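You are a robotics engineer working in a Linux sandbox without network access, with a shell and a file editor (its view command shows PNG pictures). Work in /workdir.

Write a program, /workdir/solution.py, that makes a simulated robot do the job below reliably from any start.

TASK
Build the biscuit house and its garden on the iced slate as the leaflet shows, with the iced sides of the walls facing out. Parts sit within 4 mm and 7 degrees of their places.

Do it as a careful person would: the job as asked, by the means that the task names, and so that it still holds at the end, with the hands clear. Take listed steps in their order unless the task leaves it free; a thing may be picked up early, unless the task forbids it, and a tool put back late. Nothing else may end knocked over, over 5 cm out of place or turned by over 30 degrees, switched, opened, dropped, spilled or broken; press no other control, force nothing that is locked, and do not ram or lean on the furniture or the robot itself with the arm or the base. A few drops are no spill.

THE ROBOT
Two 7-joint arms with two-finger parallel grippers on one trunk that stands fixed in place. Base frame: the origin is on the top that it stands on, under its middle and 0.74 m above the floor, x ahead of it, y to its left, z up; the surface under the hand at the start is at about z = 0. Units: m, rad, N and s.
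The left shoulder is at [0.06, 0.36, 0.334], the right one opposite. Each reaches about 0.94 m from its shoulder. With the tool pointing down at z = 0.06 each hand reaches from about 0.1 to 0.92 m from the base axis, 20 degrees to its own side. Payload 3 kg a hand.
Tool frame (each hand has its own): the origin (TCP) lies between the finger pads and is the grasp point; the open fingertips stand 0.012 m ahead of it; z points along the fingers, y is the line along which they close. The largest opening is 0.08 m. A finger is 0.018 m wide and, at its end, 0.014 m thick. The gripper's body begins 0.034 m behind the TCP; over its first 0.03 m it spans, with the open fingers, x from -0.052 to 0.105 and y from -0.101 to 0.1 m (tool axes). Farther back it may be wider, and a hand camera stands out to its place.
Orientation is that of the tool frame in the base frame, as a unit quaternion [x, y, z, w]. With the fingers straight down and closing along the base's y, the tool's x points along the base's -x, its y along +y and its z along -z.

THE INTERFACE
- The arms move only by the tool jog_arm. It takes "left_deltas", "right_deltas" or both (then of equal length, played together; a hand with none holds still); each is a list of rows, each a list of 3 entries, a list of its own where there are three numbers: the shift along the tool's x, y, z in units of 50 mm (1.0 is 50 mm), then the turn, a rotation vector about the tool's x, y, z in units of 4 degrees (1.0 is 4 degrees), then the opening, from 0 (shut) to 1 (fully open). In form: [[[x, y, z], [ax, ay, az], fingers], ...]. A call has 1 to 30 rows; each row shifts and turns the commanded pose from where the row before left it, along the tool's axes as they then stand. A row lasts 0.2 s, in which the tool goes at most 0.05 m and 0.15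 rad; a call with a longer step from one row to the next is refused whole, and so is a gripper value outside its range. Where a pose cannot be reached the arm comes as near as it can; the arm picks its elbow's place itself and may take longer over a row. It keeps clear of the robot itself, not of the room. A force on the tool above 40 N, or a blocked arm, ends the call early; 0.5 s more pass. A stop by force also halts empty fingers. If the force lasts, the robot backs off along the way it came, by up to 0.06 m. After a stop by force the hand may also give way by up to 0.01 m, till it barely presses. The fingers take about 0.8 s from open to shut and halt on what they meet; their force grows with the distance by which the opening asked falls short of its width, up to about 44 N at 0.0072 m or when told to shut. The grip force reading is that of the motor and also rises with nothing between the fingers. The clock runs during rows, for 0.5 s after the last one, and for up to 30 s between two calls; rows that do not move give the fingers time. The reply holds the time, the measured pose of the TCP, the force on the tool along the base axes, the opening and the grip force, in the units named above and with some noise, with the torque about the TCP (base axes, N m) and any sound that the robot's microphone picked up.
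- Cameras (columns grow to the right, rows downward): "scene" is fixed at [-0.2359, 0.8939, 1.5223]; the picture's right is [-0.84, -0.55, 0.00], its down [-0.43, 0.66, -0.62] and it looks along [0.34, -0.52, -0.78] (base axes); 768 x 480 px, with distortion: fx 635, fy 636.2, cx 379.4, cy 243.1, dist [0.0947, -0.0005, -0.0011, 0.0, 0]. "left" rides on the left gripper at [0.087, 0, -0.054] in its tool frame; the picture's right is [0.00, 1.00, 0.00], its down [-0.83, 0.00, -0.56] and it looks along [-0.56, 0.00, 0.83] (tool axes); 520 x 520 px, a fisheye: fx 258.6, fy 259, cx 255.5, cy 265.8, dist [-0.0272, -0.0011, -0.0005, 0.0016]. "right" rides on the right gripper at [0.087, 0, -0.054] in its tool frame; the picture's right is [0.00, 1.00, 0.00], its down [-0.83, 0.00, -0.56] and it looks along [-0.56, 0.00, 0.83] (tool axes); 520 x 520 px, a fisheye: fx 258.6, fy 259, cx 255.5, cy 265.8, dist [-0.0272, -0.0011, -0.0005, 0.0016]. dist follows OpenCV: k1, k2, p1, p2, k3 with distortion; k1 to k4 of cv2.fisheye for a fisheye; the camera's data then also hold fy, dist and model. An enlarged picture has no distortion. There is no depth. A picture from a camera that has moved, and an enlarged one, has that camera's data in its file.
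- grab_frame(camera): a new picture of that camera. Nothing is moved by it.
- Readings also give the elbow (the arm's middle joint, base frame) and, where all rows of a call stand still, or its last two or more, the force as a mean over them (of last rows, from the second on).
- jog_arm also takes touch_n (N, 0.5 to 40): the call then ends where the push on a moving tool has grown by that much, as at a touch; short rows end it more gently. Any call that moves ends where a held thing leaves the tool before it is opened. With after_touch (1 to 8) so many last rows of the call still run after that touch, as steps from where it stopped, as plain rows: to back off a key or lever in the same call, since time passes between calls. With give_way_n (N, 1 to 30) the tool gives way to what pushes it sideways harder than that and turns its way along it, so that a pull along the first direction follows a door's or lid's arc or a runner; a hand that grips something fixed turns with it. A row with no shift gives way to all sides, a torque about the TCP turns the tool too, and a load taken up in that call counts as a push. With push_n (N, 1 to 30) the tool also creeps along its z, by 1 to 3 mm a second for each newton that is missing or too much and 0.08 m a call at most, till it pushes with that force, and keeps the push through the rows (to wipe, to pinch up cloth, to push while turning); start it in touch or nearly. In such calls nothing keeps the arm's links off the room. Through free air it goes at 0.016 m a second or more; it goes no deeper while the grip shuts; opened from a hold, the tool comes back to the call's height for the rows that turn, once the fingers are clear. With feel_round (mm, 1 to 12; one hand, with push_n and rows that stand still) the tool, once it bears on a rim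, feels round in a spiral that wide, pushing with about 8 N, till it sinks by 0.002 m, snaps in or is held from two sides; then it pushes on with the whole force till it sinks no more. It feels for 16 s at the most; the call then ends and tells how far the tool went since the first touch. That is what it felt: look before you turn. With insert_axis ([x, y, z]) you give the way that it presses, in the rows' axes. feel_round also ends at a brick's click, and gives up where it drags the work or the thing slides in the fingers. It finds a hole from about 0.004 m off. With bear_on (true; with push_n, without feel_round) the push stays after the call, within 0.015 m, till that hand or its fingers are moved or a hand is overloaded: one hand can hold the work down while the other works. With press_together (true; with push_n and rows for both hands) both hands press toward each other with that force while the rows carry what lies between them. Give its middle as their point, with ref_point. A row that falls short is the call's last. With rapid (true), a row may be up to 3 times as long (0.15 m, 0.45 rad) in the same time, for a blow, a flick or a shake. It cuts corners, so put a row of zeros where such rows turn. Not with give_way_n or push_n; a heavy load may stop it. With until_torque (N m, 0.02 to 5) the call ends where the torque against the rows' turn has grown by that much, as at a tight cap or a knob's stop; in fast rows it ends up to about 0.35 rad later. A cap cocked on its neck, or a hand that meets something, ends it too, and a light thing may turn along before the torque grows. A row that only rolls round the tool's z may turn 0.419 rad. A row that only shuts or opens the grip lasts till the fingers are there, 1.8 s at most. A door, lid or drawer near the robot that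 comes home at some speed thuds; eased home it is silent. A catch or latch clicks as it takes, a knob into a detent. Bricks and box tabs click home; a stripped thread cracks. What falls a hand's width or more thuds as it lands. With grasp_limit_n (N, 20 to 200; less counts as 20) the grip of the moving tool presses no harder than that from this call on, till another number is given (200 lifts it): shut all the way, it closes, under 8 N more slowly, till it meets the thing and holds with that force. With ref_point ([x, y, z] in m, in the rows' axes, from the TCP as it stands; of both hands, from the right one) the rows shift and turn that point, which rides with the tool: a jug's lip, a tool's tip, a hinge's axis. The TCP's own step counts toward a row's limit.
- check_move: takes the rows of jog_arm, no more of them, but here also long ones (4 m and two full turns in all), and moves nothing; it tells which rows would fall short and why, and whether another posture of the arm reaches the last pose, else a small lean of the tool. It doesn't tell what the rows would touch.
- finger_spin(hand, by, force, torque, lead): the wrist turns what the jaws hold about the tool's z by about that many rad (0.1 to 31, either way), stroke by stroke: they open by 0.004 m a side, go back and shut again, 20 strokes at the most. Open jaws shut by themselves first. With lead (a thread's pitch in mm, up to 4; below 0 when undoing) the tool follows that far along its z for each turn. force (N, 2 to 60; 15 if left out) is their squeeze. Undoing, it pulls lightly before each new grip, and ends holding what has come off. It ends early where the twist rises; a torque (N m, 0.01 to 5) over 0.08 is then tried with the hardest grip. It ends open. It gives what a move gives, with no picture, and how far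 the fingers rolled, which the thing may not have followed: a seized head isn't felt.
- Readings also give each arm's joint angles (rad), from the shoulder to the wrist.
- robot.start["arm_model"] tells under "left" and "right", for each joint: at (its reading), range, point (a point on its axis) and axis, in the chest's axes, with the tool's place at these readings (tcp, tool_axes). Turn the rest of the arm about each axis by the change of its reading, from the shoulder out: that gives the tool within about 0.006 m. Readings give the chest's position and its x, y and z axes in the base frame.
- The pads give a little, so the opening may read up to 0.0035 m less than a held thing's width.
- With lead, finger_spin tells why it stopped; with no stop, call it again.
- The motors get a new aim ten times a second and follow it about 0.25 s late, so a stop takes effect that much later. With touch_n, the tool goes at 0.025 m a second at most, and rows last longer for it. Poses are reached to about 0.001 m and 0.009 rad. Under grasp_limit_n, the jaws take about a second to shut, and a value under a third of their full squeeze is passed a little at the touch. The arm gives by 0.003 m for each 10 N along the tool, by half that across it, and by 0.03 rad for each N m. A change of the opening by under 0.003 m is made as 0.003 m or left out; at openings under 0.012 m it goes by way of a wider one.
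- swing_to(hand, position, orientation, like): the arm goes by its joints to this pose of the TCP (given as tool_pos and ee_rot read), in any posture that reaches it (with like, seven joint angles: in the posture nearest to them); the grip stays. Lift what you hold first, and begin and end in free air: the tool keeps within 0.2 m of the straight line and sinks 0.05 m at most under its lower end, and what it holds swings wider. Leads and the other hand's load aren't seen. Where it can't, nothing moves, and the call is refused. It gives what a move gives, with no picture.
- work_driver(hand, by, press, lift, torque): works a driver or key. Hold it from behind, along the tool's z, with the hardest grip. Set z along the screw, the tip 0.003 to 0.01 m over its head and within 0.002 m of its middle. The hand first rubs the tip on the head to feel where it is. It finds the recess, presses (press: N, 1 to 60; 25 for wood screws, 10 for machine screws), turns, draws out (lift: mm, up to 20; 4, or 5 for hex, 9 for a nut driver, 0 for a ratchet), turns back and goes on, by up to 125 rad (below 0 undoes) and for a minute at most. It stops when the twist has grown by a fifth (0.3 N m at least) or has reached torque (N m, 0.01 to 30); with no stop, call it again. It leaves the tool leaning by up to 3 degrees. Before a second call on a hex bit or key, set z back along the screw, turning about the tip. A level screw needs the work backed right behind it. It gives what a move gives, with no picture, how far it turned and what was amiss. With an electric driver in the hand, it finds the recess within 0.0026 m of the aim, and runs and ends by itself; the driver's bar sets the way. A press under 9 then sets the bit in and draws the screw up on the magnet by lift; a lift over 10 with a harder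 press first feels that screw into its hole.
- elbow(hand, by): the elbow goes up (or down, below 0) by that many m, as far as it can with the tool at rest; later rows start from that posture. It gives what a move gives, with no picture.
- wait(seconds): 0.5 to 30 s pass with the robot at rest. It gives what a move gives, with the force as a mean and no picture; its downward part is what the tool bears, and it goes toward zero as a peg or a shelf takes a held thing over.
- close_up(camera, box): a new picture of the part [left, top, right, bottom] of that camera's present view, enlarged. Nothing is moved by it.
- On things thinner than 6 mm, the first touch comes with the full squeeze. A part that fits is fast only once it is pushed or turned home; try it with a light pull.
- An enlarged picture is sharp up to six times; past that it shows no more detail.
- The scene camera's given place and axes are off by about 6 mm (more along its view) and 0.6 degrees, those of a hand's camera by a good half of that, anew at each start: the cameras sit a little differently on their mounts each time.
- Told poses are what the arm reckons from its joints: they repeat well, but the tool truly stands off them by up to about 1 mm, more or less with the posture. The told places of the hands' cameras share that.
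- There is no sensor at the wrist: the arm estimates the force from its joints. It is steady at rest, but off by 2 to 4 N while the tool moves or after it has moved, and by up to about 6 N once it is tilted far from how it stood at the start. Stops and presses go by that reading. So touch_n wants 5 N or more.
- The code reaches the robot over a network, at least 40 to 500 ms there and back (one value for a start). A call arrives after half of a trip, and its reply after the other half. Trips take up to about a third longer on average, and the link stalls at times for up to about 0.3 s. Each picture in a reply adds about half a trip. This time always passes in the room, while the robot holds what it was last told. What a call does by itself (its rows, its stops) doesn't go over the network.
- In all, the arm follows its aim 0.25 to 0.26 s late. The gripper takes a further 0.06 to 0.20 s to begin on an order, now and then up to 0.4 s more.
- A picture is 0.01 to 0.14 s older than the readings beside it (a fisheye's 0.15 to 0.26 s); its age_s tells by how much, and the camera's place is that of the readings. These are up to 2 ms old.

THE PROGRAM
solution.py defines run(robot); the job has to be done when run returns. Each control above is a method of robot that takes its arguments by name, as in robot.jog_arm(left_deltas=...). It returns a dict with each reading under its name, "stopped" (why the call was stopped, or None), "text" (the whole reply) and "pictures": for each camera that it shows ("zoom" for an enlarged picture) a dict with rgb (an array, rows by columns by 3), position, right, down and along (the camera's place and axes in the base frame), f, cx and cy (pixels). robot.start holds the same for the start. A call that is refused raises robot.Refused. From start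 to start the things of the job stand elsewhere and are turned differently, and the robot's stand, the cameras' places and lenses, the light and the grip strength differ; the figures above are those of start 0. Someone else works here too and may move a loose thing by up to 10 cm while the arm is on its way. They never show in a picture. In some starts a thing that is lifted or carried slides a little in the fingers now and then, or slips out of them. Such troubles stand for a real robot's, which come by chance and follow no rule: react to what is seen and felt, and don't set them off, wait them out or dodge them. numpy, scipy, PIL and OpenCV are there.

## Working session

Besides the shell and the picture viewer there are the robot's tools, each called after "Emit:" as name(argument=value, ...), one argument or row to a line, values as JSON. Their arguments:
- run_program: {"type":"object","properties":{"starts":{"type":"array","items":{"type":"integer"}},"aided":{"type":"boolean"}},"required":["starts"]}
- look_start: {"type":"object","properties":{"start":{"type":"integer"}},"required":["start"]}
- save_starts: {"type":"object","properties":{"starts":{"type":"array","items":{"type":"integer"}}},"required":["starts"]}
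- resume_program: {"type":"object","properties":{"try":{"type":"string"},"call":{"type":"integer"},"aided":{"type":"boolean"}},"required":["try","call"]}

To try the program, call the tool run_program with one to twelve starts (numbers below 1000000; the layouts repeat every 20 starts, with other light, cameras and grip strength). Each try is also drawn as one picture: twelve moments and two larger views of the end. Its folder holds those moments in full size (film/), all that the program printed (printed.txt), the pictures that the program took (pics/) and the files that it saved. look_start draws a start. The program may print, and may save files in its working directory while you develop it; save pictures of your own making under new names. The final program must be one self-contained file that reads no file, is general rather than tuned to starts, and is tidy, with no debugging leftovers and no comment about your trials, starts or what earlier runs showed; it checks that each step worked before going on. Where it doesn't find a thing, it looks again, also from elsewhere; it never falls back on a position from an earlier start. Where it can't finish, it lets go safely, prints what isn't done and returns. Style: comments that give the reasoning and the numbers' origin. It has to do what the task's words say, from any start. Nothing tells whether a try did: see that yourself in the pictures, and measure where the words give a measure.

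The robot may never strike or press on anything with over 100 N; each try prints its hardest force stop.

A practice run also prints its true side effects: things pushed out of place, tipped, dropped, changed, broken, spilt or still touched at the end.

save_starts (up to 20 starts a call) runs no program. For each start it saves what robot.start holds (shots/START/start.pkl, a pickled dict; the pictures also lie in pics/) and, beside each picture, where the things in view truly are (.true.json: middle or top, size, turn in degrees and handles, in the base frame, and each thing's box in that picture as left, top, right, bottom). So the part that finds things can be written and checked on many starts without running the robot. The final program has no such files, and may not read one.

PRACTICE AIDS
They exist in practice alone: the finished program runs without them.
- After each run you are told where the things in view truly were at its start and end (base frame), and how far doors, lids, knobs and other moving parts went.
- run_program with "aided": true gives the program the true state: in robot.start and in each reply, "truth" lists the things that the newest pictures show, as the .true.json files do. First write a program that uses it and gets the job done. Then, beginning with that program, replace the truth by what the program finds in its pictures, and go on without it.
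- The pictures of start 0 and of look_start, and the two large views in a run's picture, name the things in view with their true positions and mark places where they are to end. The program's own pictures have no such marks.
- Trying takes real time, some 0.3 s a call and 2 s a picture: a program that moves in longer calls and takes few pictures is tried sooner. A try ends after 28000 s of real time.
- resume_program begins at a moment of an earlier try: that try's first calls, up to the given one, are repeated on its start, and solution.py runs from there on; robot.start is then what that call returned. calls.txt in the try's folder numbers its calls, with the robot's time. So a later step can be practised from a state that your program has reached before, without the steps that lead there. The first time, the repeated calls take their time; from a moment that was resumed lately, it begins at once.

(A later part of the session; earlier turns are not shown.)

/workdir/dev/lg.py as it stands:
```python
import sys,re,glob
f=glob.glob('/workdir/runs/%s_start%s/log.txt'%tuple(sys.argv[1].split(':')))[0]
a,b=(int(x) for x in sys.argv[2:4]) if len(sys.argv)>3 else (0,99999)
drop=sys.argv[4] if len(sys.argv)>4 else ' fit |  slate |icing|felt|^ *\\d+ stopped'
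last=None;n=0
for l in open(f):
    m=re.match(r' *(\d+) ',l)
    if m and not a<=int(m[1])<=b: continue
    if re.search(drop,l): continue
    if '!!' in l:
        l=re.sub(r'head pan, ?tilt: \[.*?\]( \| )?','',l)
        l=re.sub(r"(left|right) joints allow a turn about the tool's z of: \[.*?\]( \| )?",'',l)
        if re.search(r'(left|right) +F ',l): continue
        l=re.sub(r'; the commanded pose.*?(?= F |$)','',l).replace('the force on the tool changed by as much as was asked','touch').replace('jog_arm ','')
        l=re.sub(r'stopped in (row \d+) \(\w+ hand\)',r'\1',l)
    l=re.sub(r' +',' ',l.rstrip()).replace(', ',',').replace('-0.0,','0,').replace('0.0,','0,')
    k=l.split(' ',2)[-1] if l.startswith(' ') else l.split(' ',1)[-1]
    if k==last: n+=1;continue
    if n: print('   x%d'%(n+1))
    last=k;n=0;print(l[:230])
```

View /workdir/pics/m.png

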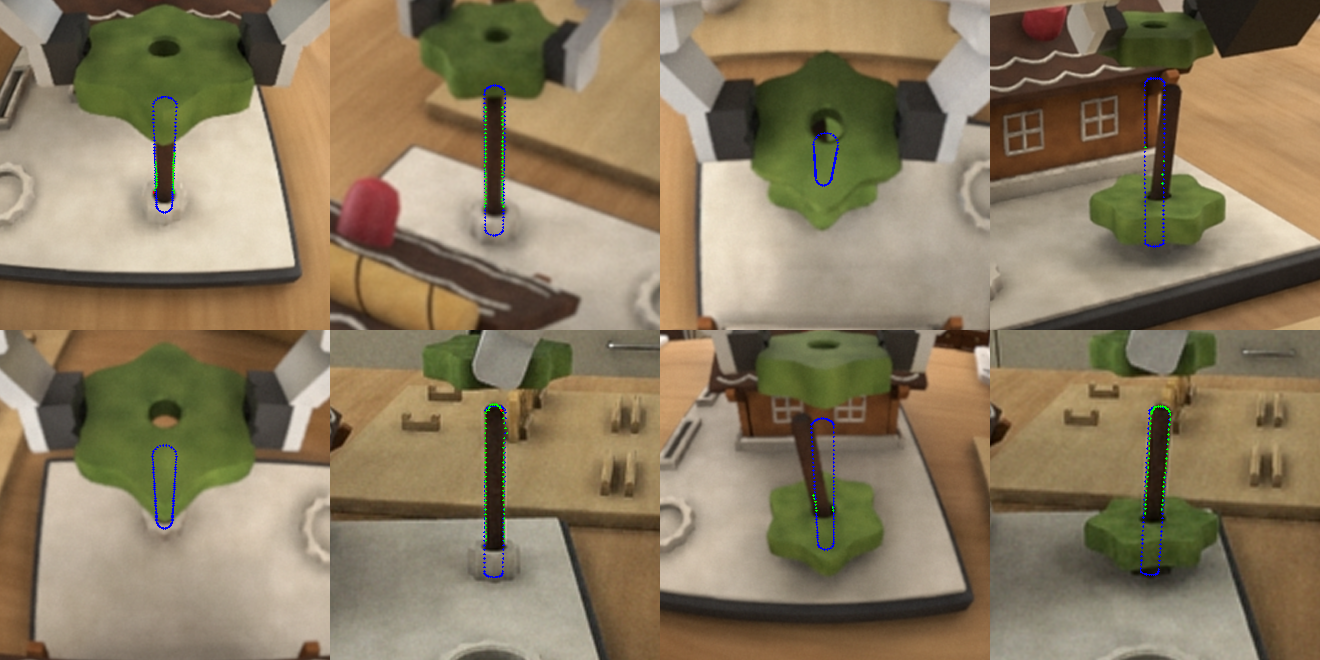

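```bash
cd /workdir && export OMP_NUM_THREADS=1; s=130; n=$(grep "FILL small" runs/043_start$s/log.txt | head -1| awk '{print $1}'); python dev/lg.py 043:$s $n $((n+400)) 'slate|exact|remeasure|pinch|fallen|gable|roof|roll|fit |stopped|watcher|FILL' | cut -c1-140 | head -90
```

```text
 542 JUDGE medium star [1.1 -0.5 -1.1 -0.3 -0.0 2.5] [0.0017 0.0438] True
 542 PLAN small star left 1.28 [0.6 -0.0 15.4 -179.3 0.0 15.7]
 550 confirm small star 0.76 1.0 [0.3 -0.8 0.1 0.0 0.0 0.1]
 555 grip 0.0308 0.032869999999999996 [-0.4 -0.0 0.3 -0.2 0.2 -0.2]
 563 held [(325,0.97),(52,1.0),(28,0.79)] [0.7,-1.0,0.1,0,0.1,0,-0.6,-0.1,-0.6,0.1,0.1,-0.1,-1.0,0.2]
 567 held [(293,0.92),(52,0.98),(29,0.97)] [0.9,-1.8,0.5,-0.1,0.1,0,0.1,0,0.3,0,-0.3,0.5,-0.4,0.3]
 567 stick 0.93 [ 0.1 -0.1 71.2]
 575 held [(252,0.78),(42,0.98),(28,0.61)] [1.0,-1.8,0.7,0,0,-0.1,-0.1,-0.1,0.2,0,0,-0.6,-0.1,-0.3]
 575 held [(252,0.78),(40,1.0),(29,0.52)] [1.0,-1.9,0.7,0,0,-0.1,-0.4,-0.2,0.5,0.2,-0.1,-0.1,0.7,-0.3]
 575 seated small star [-0.3 0.3 -0.1 -0.0 -0.1 0.6]
 580 JUDGE small star [-0.1 0.6 -0.9 -0.2 -0.1 2.0] [0.0011 0.0344] True
 580 SHOVE tiny star right 2.06 [0.1 0. 0. ] [247.9 -394.8 48.7 76.4 -115.9 -6.8] 0.08
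 583 confirm tiny star 0.75 0.93 [-1.1 -1.3 -0.1 -0.1 -0.4 1.5]
 585 touch [-0.1 -0.1 -3.6 0.0 0.0 0.0]
 604 loose 0.79 0.79 [-0.2 0.0 0.2 0.0 -0.2 0.1]
 604 loose 0.8 0.8 [-0.5 -0.0 0.5 0.1 -0.3 0.1]
 604 loose 0.72 0.72 [-0.4 -0.2 -1.2 -1.1 0.7 0.9]
 604 JUDGE small star [-0.4 -0.1 -1.1 -0.5 0.4 0.9] [0.0012 0.0188] True
 636 PLAN tiny star right 2.9 [0.0 0.0 14.0 155.9 90.0 -0.0]
 639 confirm tiny star 0.77 1.0 [0.2 -0.2 -0.1 0.2 -0.1 -0.6]
 644 grip 0.0227 0.0246525 [0.5 -0.6 -0.7 0.1 -0.1 -0.4]
 648 no route right
 657 held [(325,0.96),(22,0.86),(30,1.0)] [0.8,2.0,-0.3,0,0.1,0,0.2,-0.9,0.6,0.3,0.2,-1.0,-0.5,-0.5]
 661 held [(287,0.97),(20,1.0),(16,0.94)] [-0.3,2.4,0.3,0.1,0.1,0,-1.1,-0.1,0,0,0,0.1,-0.1,0.4]
 661 stick 0.95 [ 0.1 -0.6 71. ]
 668 held [(260,0.9),(13,1.0),(18,0.83)] [-0.1,1.8,0.4,0,0.1,0.2,-0.1,0,0.2,0,0.1,0.1,-0.2,0.4]
 668 seated tiny star [-0.0 -0.2 -0.0 0.1 0.0 -0.2]
 673 loose 0.74 0.73 [2.8 -1.0 -0.6 0.7 -1.7 -3.2]
 673 JUDGE tiny star [0.4 -2.7 -0.5 -0.0 -0.5 -63.2] [0.0028 0.0561] True
 673 PLAN meringue tip right 0.87 [0.4 -0.4 19.9 -162.2 67.2 14.2]
 692 confirm meringue tip 0.51 0.9 [-0.3 -0.9 -0.0 0.1 -0.1 -0.0]
 700 grip 0.0189 0.019 [-0.2 0.6 0.6 0.0 -0.2 0.1]
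 707 held [(300,0.98),(59,1.0),(43,0.93)] [0.1,1.2,-0.5,0.1,0,0,0.2,0.4,0.7,-0.1,-1.3,0.2,0,0.0]
 711 held [(251,0.87),(59,1.0),(36,0.94)] [-0.1,0.6,-0.6,0.1,0,-0.1,0.1,-0.1,-0.1,0,0.5,-0.7,0,0.0]
 711 stick 0.98 [ 1.4 -1.8 71.2]
 718 held [(267,0.85),(60,0.98),(34,0.97)] [-0.1,0.1,-0.7,0.2,0,-0.1,0.1,0.1,0,0,0.3,-0.3,0,0.0]
 718 seated meringue tip [0.1 -0.4 -0.1 -0.5 0.0 0.3]
 723 JUDGE meringue tip [0.3 0.0 -0.4 -0.0 -0.3 68.2] [0.0004 0.0055] True
 723 PLAN fence right 4.94 [-0.2 -0.6 32.9 -98.4 140.6 8.6]
 729 confirm fence 0.82 0.99 [-0.9 -0.1 -0.6 1.1 0.2 0.9]
 733 grip 0.0462 0.05 [-0.8 -0.0 0.1 -0.1 -0.0 -0.3]
 740 no route left
 745 held [(336,0.88),(75,0.73),(62,0.9)] [0.2,-0.1,-0.9,0,0,0,-1.1,-0.8,0.5,0.4,0.5,-1.4,0,-0.0]
 749 held [(267,0.89),(74,0.66),(70,0.6)] [1.2,0.5,0.3,0.1,-0.2,0,-0.8,-0.1,0.1,0,0.7,-0.2,0,-0.0]
 749 held [(267,0.89),(73,0.63),(69,0.81)] [1.2,0.4,0.3,0.1,-0.1,0,-1.8,-0.6,-0.3,1.2,3.2,0.9,0,-0.0]
 752 held [(275,0.87),(74,0.64),(68,0.79)] [0.8,0.4,0.4,0.1,0,0,-0.3,0,0.3,0,-0.1,0,0,-0.0]
 752 held [(275,0.85),(74,0.68),(69,0.75)] [0.9,0.6,0.3,0.1,-0.1,-0.1,-0.5,0,0.7,-0.1,-0.3,-0.1,0,-0.0]
 757 held [(242,0.83),(41,0.44),(38,0.87)] [0.9,0.5,0.2,0.1,-0.2,0.2,0.6,0.2,0.2,0,0.1,-0.2,0,0.0]
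 757 held [(242,0.81),(38,0.74),(36,0.86)] [0.9,0.6,0.2,0.1,-0.2,0.2,1.1,0.8,0.9,0.5,-1.0,-1.1,0,-0.0]
 757 seated fence [-0.3 -0.3 0.1 0.7 -0.8 0.7]
 762 loose 0.75 0.82 [-1.5 -0.2 -1.0 -0.3 0.8 1.8]
 762 JUDGE fence [-0.5 -0.2 -0.8 -0.3 -0.2 0.7] [0.001 0.013] True
 762 PLAN fence left 0.76 [0.0 -1.2 29.4 -116.4 -116.4 -20.5]
 768 confirm fence 0.86 1.0 [-0.3 -0.1 -0.2 -1.0 -0.0 0.0]
 774 grip 0.0481 0.05 [-0.4 0.2 0.2 -0.2 -0.1 0.2]
 785 held [(266,0.98),(67,0.84),(42,0.83)] [-0.2,-0.9,0.1,0,0,0.3,1.8,0.5,0,-0.2,-1.6,-0.5,0,-0.0]
 789 held [(131,1.0),(66,0.91),(41,0.76)] [0.5,-1.1,0,0,-0.1,0.2,-0.6,0.1,-0.5,-0.1,-0.1,0.1,0,-0.0]
 789 held [(132,1.0),(66,0.85),(41,0.85)] [0.3,-1.1,0.1,-0.1,0,0.2,-0.5,0.4,-0.6,-0.3,0.2,0.4,0,-0.0]
 793 held [(104,0.97),(36,0.92),(4,0.08)] [1.0,-1.1,0.8,0,0,0.2,0.3,0.1,0.5,0,-0.1,0,0,-0.0]
 793 held [(89,1.0),(37,0.81),(4,0.33)] [1.0,-1.5,0.7,0,0,0.3,0.5,0.4,0.6,-0.2,1.6,-0.2,0,-0.0]
 793 held [(104,0.97),(74,0.53),(28,0.86)] [1.0,-1.0,0.9,0,0,0.1,-0.3,0.1,1.0,0.9,1.1,-0.2,0,0.0]
 793 seated fence [0.7 -2.4 9.1 -16.8 0.7 0.8]
 794 TROUBLE the fence has shifted in the fingers
 810 loose 0.71 0.98 [0.9 0.1 -1.5 0.4 -0.6 0.6]
 810 loose 0.76 0.76 [-0.4 0.2 0.6 -0.1 -0.4 0.1]
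 810 JUDGE meringue tip [0.2 -0.5 -0.5 0.1 -0.3 68.2] [0.0008 0.005 ] True
 810 loose 0.78 0.78 [0.2 -0.4 -0.8 0.1 -1.3 0.1]
 810 JUDGE fence [0.1 -0.2 -0.7 0.6 -0.8 0.1] [0.0008 0.0177] True
 810 SET DOWN fence
 822 !! left the left tool went since the first touch: [0.0028,-0.0003,-0.008] F [1.6,0.5,4.8] gap 0.0483
 822 felt ['chest position: [0,0,0.3341]','chest axes: [[1.0,0,0.0001],[0,1.0,0.0001],[-0.0001,-0.0001,1.0]]']
 859 PLAN fence left 0.99 [-0.0 -1.7 29.9 -110.4 110.4 29.6]
 862 confirm fence 0.11 0.35 [0.3 -1.8 0.0 0.0 0.0 14.4]
 862 TROUBLE the fence is no longer where it was seen
 877 loose 0.79 0.79 [-0.2 0.3 0.4 -0.1 -0.3 0.1]
 877 loose 0.77 0.78 [-0.3 -0.1 0.7 0.1 -0.2 0.0]
 877 JUDGE meringue tip [0.2 -0.5 -0.4 0.1 -0.5 67.3] [0.0007 0.0081] True
 877 JUDGE fence [-0.2 -0.1 -1.4 0.5 -0.6 -0.0] [0.0015 0.014 ] True
 909 PLAN fence left 0.99 [-0.0 -1.7 29.9 -110.4 110.4 29.6]
 912 confirm fence 0.11 0.37 [0.3 -1.8 0.0 -0.0 -0.0 14.5]
 912 TROUBLE the fence is no longer where it was seen
 927 loose 0.79 0.79 [-0.3 0.2 0.4 -0.1 -0.3 0.1]
 927 loose 0.78 0.78 [-0.3 -0.1 0.6 0.1 -0.2 0.0]
 927 JUDGE meringue tip [0.2 -0.5 -0.5 0.1 -0.5 67.3] [0.0008 0.008 ] True
 927 loose 0.79 0.82 [-0.0 -0.5 -1.6 -0.2 -1.1 0.2]
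 927 JUDGE fence [-0.1 -0.2 -1.4 0.4 -0.7 0.1] [0.0014 0.0142] True
```

```bash
cd /workdir; wc -l src/*.py; cat src/a_head.py src/b_shapes.py
```

```text
   107 src/a_head.py
   360 src/b_shapes.py
   132 src/c_kin.py
   142 src/d_view.py
   170 src/e_arm.py
   212 src/f_slate.py
   446 src/g_parts.py
   184 src/h_paths.py
   320 src/i_grasps.py
   325 src/j_looking.py
   496 src/k_building.py
  2894 total
"""Builds the biscuit house and its garden on the iced slate, in the leaflet's order.

The hand cameras are first calibrated on the slate. Every part is then found by its colour,
measured by fitting its outline, taken with a grasp that suits both its rack and its place,
measured again in the fingers together with the slate, and lowered under a force guard.
Lengths are in m, angles in rad, poses are 4x4 matrices in the base frame.
"""
import functools
import heapq
import itertools
import math
from math import pi, radians

import cv2
import numpy as np
from numpy.linalg import inv, norm
from scipy.ndimage import maximum_filter1d
from scipy.optimize import least_squares
from scipy.spatial.transform import Rotation

HANDS = ("left", "right")
OTHER = {"left": "right", "right": "left"}
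X, Y, Z = np.eye(3)


class Trouble(Exception):
    """A step did not work; the caller looks again and retries."""


class Impasse(Trouble):
    """There is nothing left to try, unless a new look shows things otherwise."""


def note(*words):
    pass


keep = show = note


# ---------------------------------------------------------------- poses

def shift(x=0.0, y=0.0, z=0.0):
    T = np.eye(4)
    T[:3, 3] = x, y, z
    return T


def turn(rotvec):
    T = np.eye(4)
    T[:3, :3] = Rotation.from_rotvec(rotvec).as_matrix()
    return T


def planar(x, y, z, yaw=0.0):
    return shift(x, y, z) @ turn(yaw * Z)


def raised(pose, height):
    return shift(z=height) @ pose


def apply(T, points):
    return np.asarray(points, float) @ T[:3, :3].T + T[:3, 3]


def rotvec_of(T):
    return Rotation.from_matrix(T[:3, :3]).as_rotvec()


def yaw_of(T):
    return math.atan2(T[1, 0], T[0, 0])


def unit(v):
    return v / (norm(v, axis=-1, keepdims=True) + 1e-12)


def level(heading):
    return np.array([math.cos(heading), math.sin(heading), 0.0])


def tool_down(heading, lean=0.0):
    """Fingers down, the camera looking along `heading`; a lean above 0 tips the wrist that way."""
    return turn(heading * Z) @ turn((pi + lean) * Y)


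def nudge(six):
    """The pose for a shift (first three numbers) and a rotation vector (last three)."""
    return shift(*six[:3]) @ turn(six[3:])


def blend(A, B, share):
    """The pose that lies so far on the straight way from A to B."""
    T = A @ turn(share * rotvec_of(inv(A) @ B))
    T[:3, 3] += share * (B[:3, 3] - A[:3, 3])
    return T


def apart(A, B):
    """Distance and angle between two poses."""
    return norm(A[:3, 3] - B[:3, 3]), norm(rotvec_of(inv(A) @ B))


def is_within(errors, limits):
    return all(error < limit for error, limit in zip(errors, limits))


# ---------------------------------------------------------------- solids, for clearance and sight

class Solids:
    """Boxes and upright cylinders: a pose, half sizes and a flag for round ones each."""

    def __init__(self, poses=(), halves=(), rounds=()):
        self.poses = np.reshape(poses, (-1, 4, 4))
        self.halves = np.reshape(halves, (-1, 3))
        self.rounds = np.array(rounds, bool)

    def __add__(self, other):
        return Solids(np.r_[self.poses, other.poses], np.r_[self.halves, other.halves],
                      np.r_[self.rounds, other.rounds])

    def at(self, T):
        return Solids(T @ self.poses, self.halves, self.rounds)

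    def grown(self, by):
        return Solids(self.poses, self.halves + by, self.rounds)

    def only(self, keep):
        return Solids(self.poses[keep], self.halves[keep], self.rounds[keep])

    def near(self, point, reach):
        return self.only(self.distances(point[None])[:, 0] < reach)

    def beyond(self, point, reach):
        return self.only(self.distances(point[None])[:, 0] >= reach)

    def above(self, height):
        """The solids that reach higher than this."""
        return self.only(self.poses[:, 2, 3] + (np.abs(self.poses[:, 2, :3]) * self.halves).sum(1) > height)

    def _local(self, points):
        return (points - self.poses[:, None, :3, 3]) @ self.poses[:, :3, :3]

    def distances(self, points):
        """Signed distance of every point (columns) from every solid (rows)."""
        local = np.abs(self._local(points))
        local[self.rounds, :, 0] = np.hypot(local[self.rounds, :, 0], local[self.rounds, :, 1])
        local[self.rounds, :, 1] = 0
        over = local - self.halves[:, None]
        x, y, z = over[..., 0], over[..., 1], over[..., 2]
        out = np.sqrt(np.maximum(x, 0) ** 2 + np.maximum(y, 0) ** 2 + np.maximum(z, 0) ** 2)
        return out + np.minimum(np.maximum(np.maximum(x, y), z), 0)

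    def distance(self, points):
        flat = np.reshape(points, (-1, 3))
        return self.distances(flat).min(0, initial=1.0).reshape(np.shape(points)[:-1])

    def hide(self, eye, points, grow=0.001):
        """Which points are hidden from the eye (slab test; the last 2 mm of a ray don't count)."""
        start = self._local(eye[None])
        step = self._local(points - 0.002 * unit(points - eye)) - start + 1e-12
        half = self.halves[:, None] + grow
        a, b = (-half - start) / step, (half - start) / step
        enter, leave = np.minimum(a, b).max(2), np.maximum(a, b).min(2)
        return ((enter < leave) & (enter < 1) & (leave > 0)).any(0)

    def skin(self, spacing):
        """Points all over the solids' faces."""
        out = []
        for T, half, is_round in zip(self.poses, self.halves, self.rounds):
            axes = [np.linspace(-1, 1, int(2 * h / spacing) + 2) for h in half]
            grid = np.stack(np.meshgrid(*axes), -1).reshape(-1, 3)
            grid = grid[np.abs(grid).max(1) > 0.999]
            if is_round:
                grid[:, :2] /= np.maximum(norm(grid[:, :2], axis=1, keepdims=True), 1)
            out.append(apply(T, grid * half))
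        return np.concatenate(out)


def box(x, y, z, is_round=False):
    """A box from its ranges; a single number r stands for -r to r."""
    spans = np.array([(-s, s) if np.isscalar(s) else sorted(s) for s in (x, y, z)], float)
    return Solids([shift(*spans.mean(1))], [np.diff(spans)[:, 0] / 2], [is_round])


def post(radius, z):
    return box(radius, radius, z, True)


def union(solids):
    return sum(solids, Solids())


# The hand in its tool frame, measured on one hand with the other's camera. It lies within the
# robot's data (body from 0.034 behind the TCP, x -0.052 to 0.105, y +-0.101).
PALM = box(0.024, 0.101, (-0.034, -0.055)) + box(0.031, 0.102, (-0.055, -0.100))
HAND_BODY = union([
    PALM,
    box((-0.053, -0.024), 0.019, (-0.042, -0.084)),                             # box on its back
    box((0.074, 0.110), 0.016, (-0.046, -0.084)),                               # camera
    box((0.030, 0.075), 0.010, (-0.066, -0.100)),                               # camera stalk
    box(0.046, 0.095, (-0.100, -0.150))])                                       # flange
PAD_MIDDLE, PAD_END = 0.0035, 0.012     # the pads run from -0.005 to 0.012 along the tool
MAX_GAP = 0.08


def fingers(gap):
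    """Both fingers: a pad 16 mm thick, then a shank that slants outwards."""
    steps = [(0.009, 0.0, 0.016, (-0.005, PAD_END)), (0.010, 0.008, 0.022, (-0.014, -0.005)),
             (0.011, 0.011, 0.027, (-0.034, -0.014))]
    return union(box(x, (side * (gap / 2 + a), side * (gap / 2 + b)), z)
                 for side in (1, -1) for x, a, b, z in steps)


@functools.cache
def finger_skin(gap, spacing=0.004):
    return fingers(gap).skin(spacing)


BODY_SKIN = HAND_BODY.skin(0.009)
COARSE_BODY_SKIN = HAND_BODY.skin(0.035)


# ---------------------------------------------------------------- the parts

class Mesh:
    """Lofts (stacks of anticlockwise rings) with points along their edges, to predict outlines."""

    def __init__(self, lofts, spacing=0.002):
        self.faces = []
        for rings in map(np.array, lofts):
            self.faces += [rings[0][::-1], rings[-1]]
            for low, high in zip(rings, rings[1:]):
                self.faces += [np.array([low[i - 1], low[i], high[i], high[i - 1]])
                               for i in range(len(low))]
        edges = {}
        for face in self.faces:
            normal = unit(np.cross(face, np.roll(face, -1, 0)).sum(0))
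            for a, b in zip(face, np.roll(face, -1, 0)):
                edges.setdefault(tuple(sorted([tuple(a), tuple(b)])), []).append(normal)
        rows = []
        for (a, b), normals in edges.items():
            a, b = np.array(a), np.array(b)
            n = max(1, round(norm(b - a) / spacing))
            rows += [[a + (b - a) * (i + 0.5) / n, unit(b - a), *normals] for i in range(n)]
        self.points, self.tangents, self.normals_a, self.normals_b = np.swapaxes(rows, 0, 1)


def lathe(profile, section=(1.0,) * 24):
    """Rings for (radius, height) pairs; `section` scales the radius round the circle."""
    angles = np.arange(len(section)) * 2 * pi / len(section)
    ring = np.c_[np.cos(angles) * section, np.sin(angles) * section, 0 * angles]
    return [r * ring + z * Z for r, z in profile]


def slab(right_half, thickness):
    """An upright biscuit from the right half of its outline (x, z)."""
    outline = list(right_half) + [(-x, z) for x, z in reversed(right_half) if x > 0]
    return [[(x, y, z) for x, z in outline] for y in (thickness / 2, -thickness / 2)]


class Kind:
    """What is known of one sort of part. Its frame has the origin under its middle and z up;
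    the icing of a wall or gable is on its -y side.

    grips: (frame between the pads, width there, cost). turns: the angles about its z that leave it
    looking the same. leans: those of the tool, in degrees, that suit it. rack: what holds it on its
    board, so high above that as `rest` says; a part without one may lie about anywhere. pinches: for
    a part that 20 N would dent, by how much the opening falls short of its width, try by try.
    """

    def __init__(self, name, colours, lofts, solids, grips, turns, leans, rack=None, rest=0.0, pinches=()):
        self.name, self.colours, self.mesh, self.solids = name, colours, Mesh(lofts), solids
        self.grips, self.turns, self.leans, self.pinches = grips, turns, np.radians(leans), pinches
        self.is_loose, self.is_round = rack is None, len(turns) > 6
        self.rack, self.rest = rack or Solids(), rest
        self.skin = solids.skin(0.012)
        self.middle = (self.mesh.points.max(0) + self.mesh.points.min(0)) / 2
        self.radius = norm(self.mesh.points - self.middle, axis=1).max()
        # It is looked for near its top, where neighbours hide least of it.
        self.slice = 0.008 if self.is_loose else 0.8 * self.mesh.points[:, 2].max()

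    def rack_under(self, pose):
        return self.rack.at(pose) if is_upright(pose) else Solids()


def is_upright(pose):
    return pose[2, 2] > math.cos(radians(4))


def around(n):
    return np.arange(n) * 2 * pi / n


def grips(headings, height, width, x=0.0, cost=0.0):
    return [(planar(x, 0, height, heading), width, cost + 10 * abs(x)) for heading in headings]


def rails(half_length):
    return box(half_length, 0.009, (0, 0.008))


# All sizes below were read off close-ups from several sides, to about 0.3 mm.
ROOF_PITCH = radians(35)
GABLE_OUTLINE = [(0.050, 0), (0.050, 0.036), (0.065, 0.0445), (0.0695, 0.051), (0.0655, 0.0545),
                 (0.0605, 0.048), (0.003, 0.088)]
HOOK_ROOT, HOOK_WIDTH = (0.0625, 0.0466), 0.0053       # where a gable's hook leaves its slope
GABLE_SOLIDS = union([box(0.050, 0.003, (0, 0.055)), box(0.0695, 0.003, (0.040, 0.0545))] + [
    box((0, side * 0.069), 0.003, (-0.030, 0)).at(shift(z=0.089) @ turn(side * ROOF_PITCH * Y))
    for side in (1, -1)])
FENCE_OUTLINE = [(0.025, 0)] + [(0.025 - 0.00625 * i, 0.032 if i % 2 else 0.027) for i in range(5)]
STAR_SECTION = (1.0, 0.925, 0.832, 0.795, 0.832, 0.925) * 6     # every 10 degrees, a point on +x
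TIP_SECTION = (0.855, 0.875, 0.95, 1.0, 0.95, 0.875) * 8        # a valley on +x
STAR_THICKNESS = 0.011
ALONG_X = turn(pi / 2 * Y)
WIDE_LEANS, SMALL_LEANS = (*range(-30, 60, 10), 58), range(-30, 40, 10)
# The pads press with 2 to 4 N for each mm. At about 3 N the jaws may snap shut with their full force,
# so a grip stays well under that (the first two tries only centre the part) or goes straight past it.
LIGHT_PINCH, FIRM_PINCH = (-0.0015, -0.0005, 0.0005), (0.0027,)


def gable(name):
    # It is taken near its top; by a shoulder only from the other hand, whose palm covers the top.
    return Kind(name, "biscuit", [slab(GABLE_OUTLINE, 0.006)], GABLE_SOLIDS,
                [g for x in (0, -0.02, 0.02, -0.057, 0.057)
                 for g in grips(around(2), 0.078 - 0.6 * abs(x), 0.006, x, 1250 * x * x)],
                [0.0], range(-40, 50, 10), rails(0.03))


def star(name, radius):
    # It is best taken across two valleys, where flat pads centre it; else it may turn in the grip.
    askew = [a for i, a in enumerate(around(24)) if i % 4]
    return Kind(name, "green", [lathe([(radius, 0), (radius, STAR_THICKNESS)], STAR_SECTION)],
                post(0.92 * radius, (0, STAR_THICKNESS)),
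                grips(around(6), 0.0105, 1.73 * radius) + grips(askew, 0.0105, 1.97 * radius, cost=2.0),
                around(6), WIDE_LEANS)


def roll_grips(x, cost=0.0):
    # Where the palm lacks room, the hand is tilted round the roll.
    return [(shift(x, 0, 0.007) @ turn(tilt * X) @ planar(0, 0, 0.005, heading), 0.014, cost + 2 * abs(tilt))
            for tilt in np.radians([0, -10, 10]) for heading in around(2)]


DOOR_GABLE, WINDOW_GABLE = gable("door gable"), gable("round window gable")
WALL = Kind("wall", "biscuit", [slab([(0.046, 0), (0.046, 0.052)], 0.006)], box(0.046, 0.003, (0, 0.052)),
            [g for x in (0, -0.015, 0.015, -0.03, 0.03) for g in grips(around(2), 0.046, 0.006, x, 600 * x * x)],
            [0.0], SMALL_LEANS, rails(0.03))
PANELS = DOOR_GABLE, WINDOW_GABLE, WALL
KNOB = 0.017        # the height of the middle of a roof's red knob
ROOF = Kind("roof", "chocolate",
            [[[(0.035, -0.065, z), (0.035, 0.065, z), (-0.035, 0.065, z), (-0.035, -0.065, z)]
              for z in (0, 0.006)]],
            box(0.035, 0.065, (0, 0.006)) + post(0.009, (0.006, 0.026)),
            grips(around(8), KNOB, 0.0172), around(2), (-30, -15, 0, 15, 30),
            box(0.035, 0.065, (-0.008, 0)), rest=0.008, pinches=FIRM_PINCH)
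# Points and tangents of the four scalloped lines of icing on a roof, which show better than its edges.
ROOF_PIPING = np.swapaxes([[(side * (x + 0.004 * math.sin(a % pi)), 0.02 * a / pi, 0.0065),
                            unit(np.array([side * 0.004 * math.cos(a % pi), 0.02 / pi, 0]))]
                           for side in (1, -1) for x in (0.016, 0.028) for a in np.arange(-23.5, 24) * pi / 8], 0, 1)
ROLL_RESTS = 0.04       # it lies on two rests, so far from its middle
ROLL = Kind("wafer roll", "wafer",
            [[apply(shift(z=0.007) @ ALONG_X, r) for r in lathe([(0.007, -0.06), (0.007, 0.06)])]],
            post(0.007, (-0.06, 0.06)).at(shift(z=0.007) @ ALONG_X),
            [g for x in (0, -0.012, 0.012, -0.024, 0.024) for g in roll_grips(x, 3500 * x * x)], around(2), WIDE_LEANS,
            union(box(0.004, 0.013, (-0.007, 0.005)).at(shift(x)) for x in (-ROLL_RESTS, ROLL_RESTS)),
            rest=0.007, pinches=LIGHT_PINCH)
STICK = Kind("chocolate stick", "chocolate", [lathe([(0.004, 0), (0.004, 0.071), (0.003, 0.072)])],
             post(0.004, (0, 0.072)), grips(around(12), 0.058, 0.008) + grips(around(12), 0.036, 0.008, cost=1.5),
             around(12), SMALL_LEANS, post(0.011, (0, 0.015)))
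STARS = [star("large star", 0.0285), star("medium star", 0.02375), star("small star", 0.019),
         star("tiny star", 0.01425)]
# The tip has eight ribs and, like a star, sits best with a valley towards each pad. Beside a board's
# edge the fingers may have to take it higher up, where they hold less of it.
TIP = Kind("meringue tip", "meringue",
           [lathe([(0.011, 0), (0.011, 0.017)], TIP_SECTION) + lathe([(0.010, 0.0171), (0.001, 0.033)], (1.0,) * 48)],
           post(0.010, (0, 0.020)) + post(0.006, (0.020, 0.033)),
           [g for height, cost in ((0.0105, 0.0), (0.015, 0.7), (0.020, 2.5))
            for askew, width in ((0, 0.019), (-1, 0.020), (1, 0.020), (2, 0.0205))
            for g in grips(around(8) + askew * pi / 16, height, width, cost=cost + 3 * abs(askew))],
           around(16), WIDE_LEANS, pinches=LIGHT_PINCH)
SNOWMAN = Kind("snowman", "sugar red chocolate",
               [lathe([(0.0135, 0), (0.0135, 0.018), (0.011, 0.023), (0.010, 0.026), (0.010, 0.0365),
                       (0.0078, 0.040), (0.007, 0.0401), (0.006, 0.048)])],
               post(0.0135, (0, 0.024)) + post(0.010, (0.024, 0.040)) + post(0.007, (0.040, 0.048)),
               grips(around(24), 0.035, 0.020) + grips(around(12), 0.014, 0.027, cost=1.5), around(12), WIDE_LEANS)
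# A fence is taken by its ends, askew where room is short: across its faces the palm would meet the roof.
FENCE = Kind("fence", "wafer", [slab(FENCE_OUTLINE, 0.006)], box(0.025, 0.003, (0, 0.032)),
             [g for a in np.radians([0, -10, 10, -20, 20]) for height in (0.0235, 0.028)
              for g in grips(around(2) + pi / 2 + a, height, 0.050, cost=5 * abs(a) + 100 * (height - 0.0235))],
             around(2), range(-30, 35, 5), rails(0.018))

# The slate's frame: origin under its middle, x along its long side, the fences on its -y side.
SLATE_HALF, SLATE_TOP = (0.130, 0.100), 0.012
ICING_HALF, ICING_TOP = (0.1253, 0.0954), 0.015
SEAT = 0.016        # the floor of the grooves and sockets
HOUSE, FLOOR_HALF, RAIL_TOP = (-0.042, 0.026), (0.0429, 0.0465), 0.025
SOCKET, SOCKET_TOP, SOCKET_BORE = (0.090, 0.030), 0.028, 0.0042
RING, RING_TOP, RING_BORE = (0.085, -0.062), 0.021, 0.0142
FENCE_SLOTS, FENCE_SLOT_HALF, FENCE_RAIL_TOP = [(-0.088, -0.080), (0.004, -0.080)], (0.0253, 0.0032), 0.023
SLATE_SOLIDS = union([box(*SLATE_HALF, (0, ICING_TOP)),
                      box(0.056, 0.059, (ICING_TOP, RAIL_TOP)).at(shift(*HOUSE)),
                      post(0.011, (ICING_TOP, SOCKET_TOP)).at(shift(*SOCKET)),
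                      post(0.019, (ICING_TOP, RING_TOP)).at(shift(*RING))]
                     + [box(0.031, 0.009, (ICING_TOP, FENCE_RAIL_TOP)).at(shift(*s)) for s in FENCE_SLOTS])
BOARD_HALF, BOARD_TOP = (0.140, 0.130), 0.010


HOVER = 0.012       # a held part is measured so far above the mouth of its place
STICK_TOP = SEAT + 0.072


class Place:
    """Where a part belongs on the slate, and its way there: it is measured at the first pose,
    lined up 3 mm over the mouth, which lies `depth` above its seat, and let go `drop` above that."""

    def __init__(self, kind, pose, depth, drop=0.0):
        self.kind, self.pose = kind, pose
        self.part, self.is_done = None, False       # what sits there, and whether it sits well enough
        self.way = [raised(pose, height) for height in (depth + HOVER, depth + 0.003, drop)]
        self.is_slot = abs(pose[2, 3] - SEAT) < 1e-6
        self.is_in_tree = math.dist(pose[:2, 3], SOCKET) < 1e-6
        self.failures = []      # the arms and grasps with which it could not be filled
        self.mendings = self.shoves = 0
        self.is_deferred = False        # behind the other places of its step


def wall_place(house, side):
    # A wall has only 0.5 mm of play between the gables, whose edges are 60 mm high there. So it
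    # goes down between them askew, which leaves 3 mm, and is straightened over its groove.
    place = Place(WALL, house @ planar(side * 0.0466, 0, 0, side * pi / 2), RAIL_TOP - SEAT)
    askew = house @ planar(side * 0.028, 0, 0, side * pi / 2 + radians(23))
    place.way[:1] = [raised(askew, 0.095), raised(askew, 0.020)]
    return place


def roof_place(house, side):
    # A roof's lower edge rests in the corner of the gables' hooks, which are 8 mm high. It comes
    # down 3 mm uphill of them, and is let go 1 mm from them and 1 mm above the gables.
    slope = house @ shift(side * 0.0605, 0, 0.048) @ turn(side * ROOF_PITCH * Y)
    place = Place(ROOF, slope @ shift(-side * 0.035), 0)
    place.way = [place.pose @ shift(-side * uphill, 0, above)
                 for uphill, above in ((0.003, 0.018), (0.003, 0.004), (0.001, 0.001))]
    return place


def tree_place(kind, tier):
    # The palm, 48 mm above a held star's underside, must stay 4 mm over the stick's top:
    # the lowest stars slide down the rest by themselves.
    seat = SOCKET_TOP + tier * STAR_THICKNESS
    return Place(kind, shift(*SOCKET, seat), STICK_TOP - seat, max(0.0007, STICK_TOP - 0.044 - seat))


def leaflet():
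    """The places in the order of the leaflet's steps 2 to 10 (step 1 is the slate itself)."""
    house, groove = shift(*HOUSE, SEAT), RAIL_TOP - SEAT
    return [[Place(WINDOW_GABLE, house @ planar(0, 0.0501, 0, pi), groove),
             Place(DOOR_GABLE, house @ planar(0, -0.0501, 0), groove)],
            [wall_place(house, side) for side in (1, -1)],
            [roof_place(house, side) for side in (1, -1)],
            # The roll lies in the notch between the roofs; the fingertips must stay above them.
            [Place(ROLL, house @ planar(0, 0, 0.0888, pi / 2), 0.005, 0.003)],
            [Place(STICK, shift(*SOCKET, SEAT), SOCKET_TOP - SEAT)],
            *([tree_place(kind, tier)] for tier, kind in enumerate(STARS + [TIP])),
            [Place(FENCE, shift(*slot, SEAT), FENCE_RAIL_TOP - SEAT) for slot in FENCE_SLOTS]
            + [Place(SNOWMAN, shift(*RING, SEAT), RING_TOP - SEAT)]]
```

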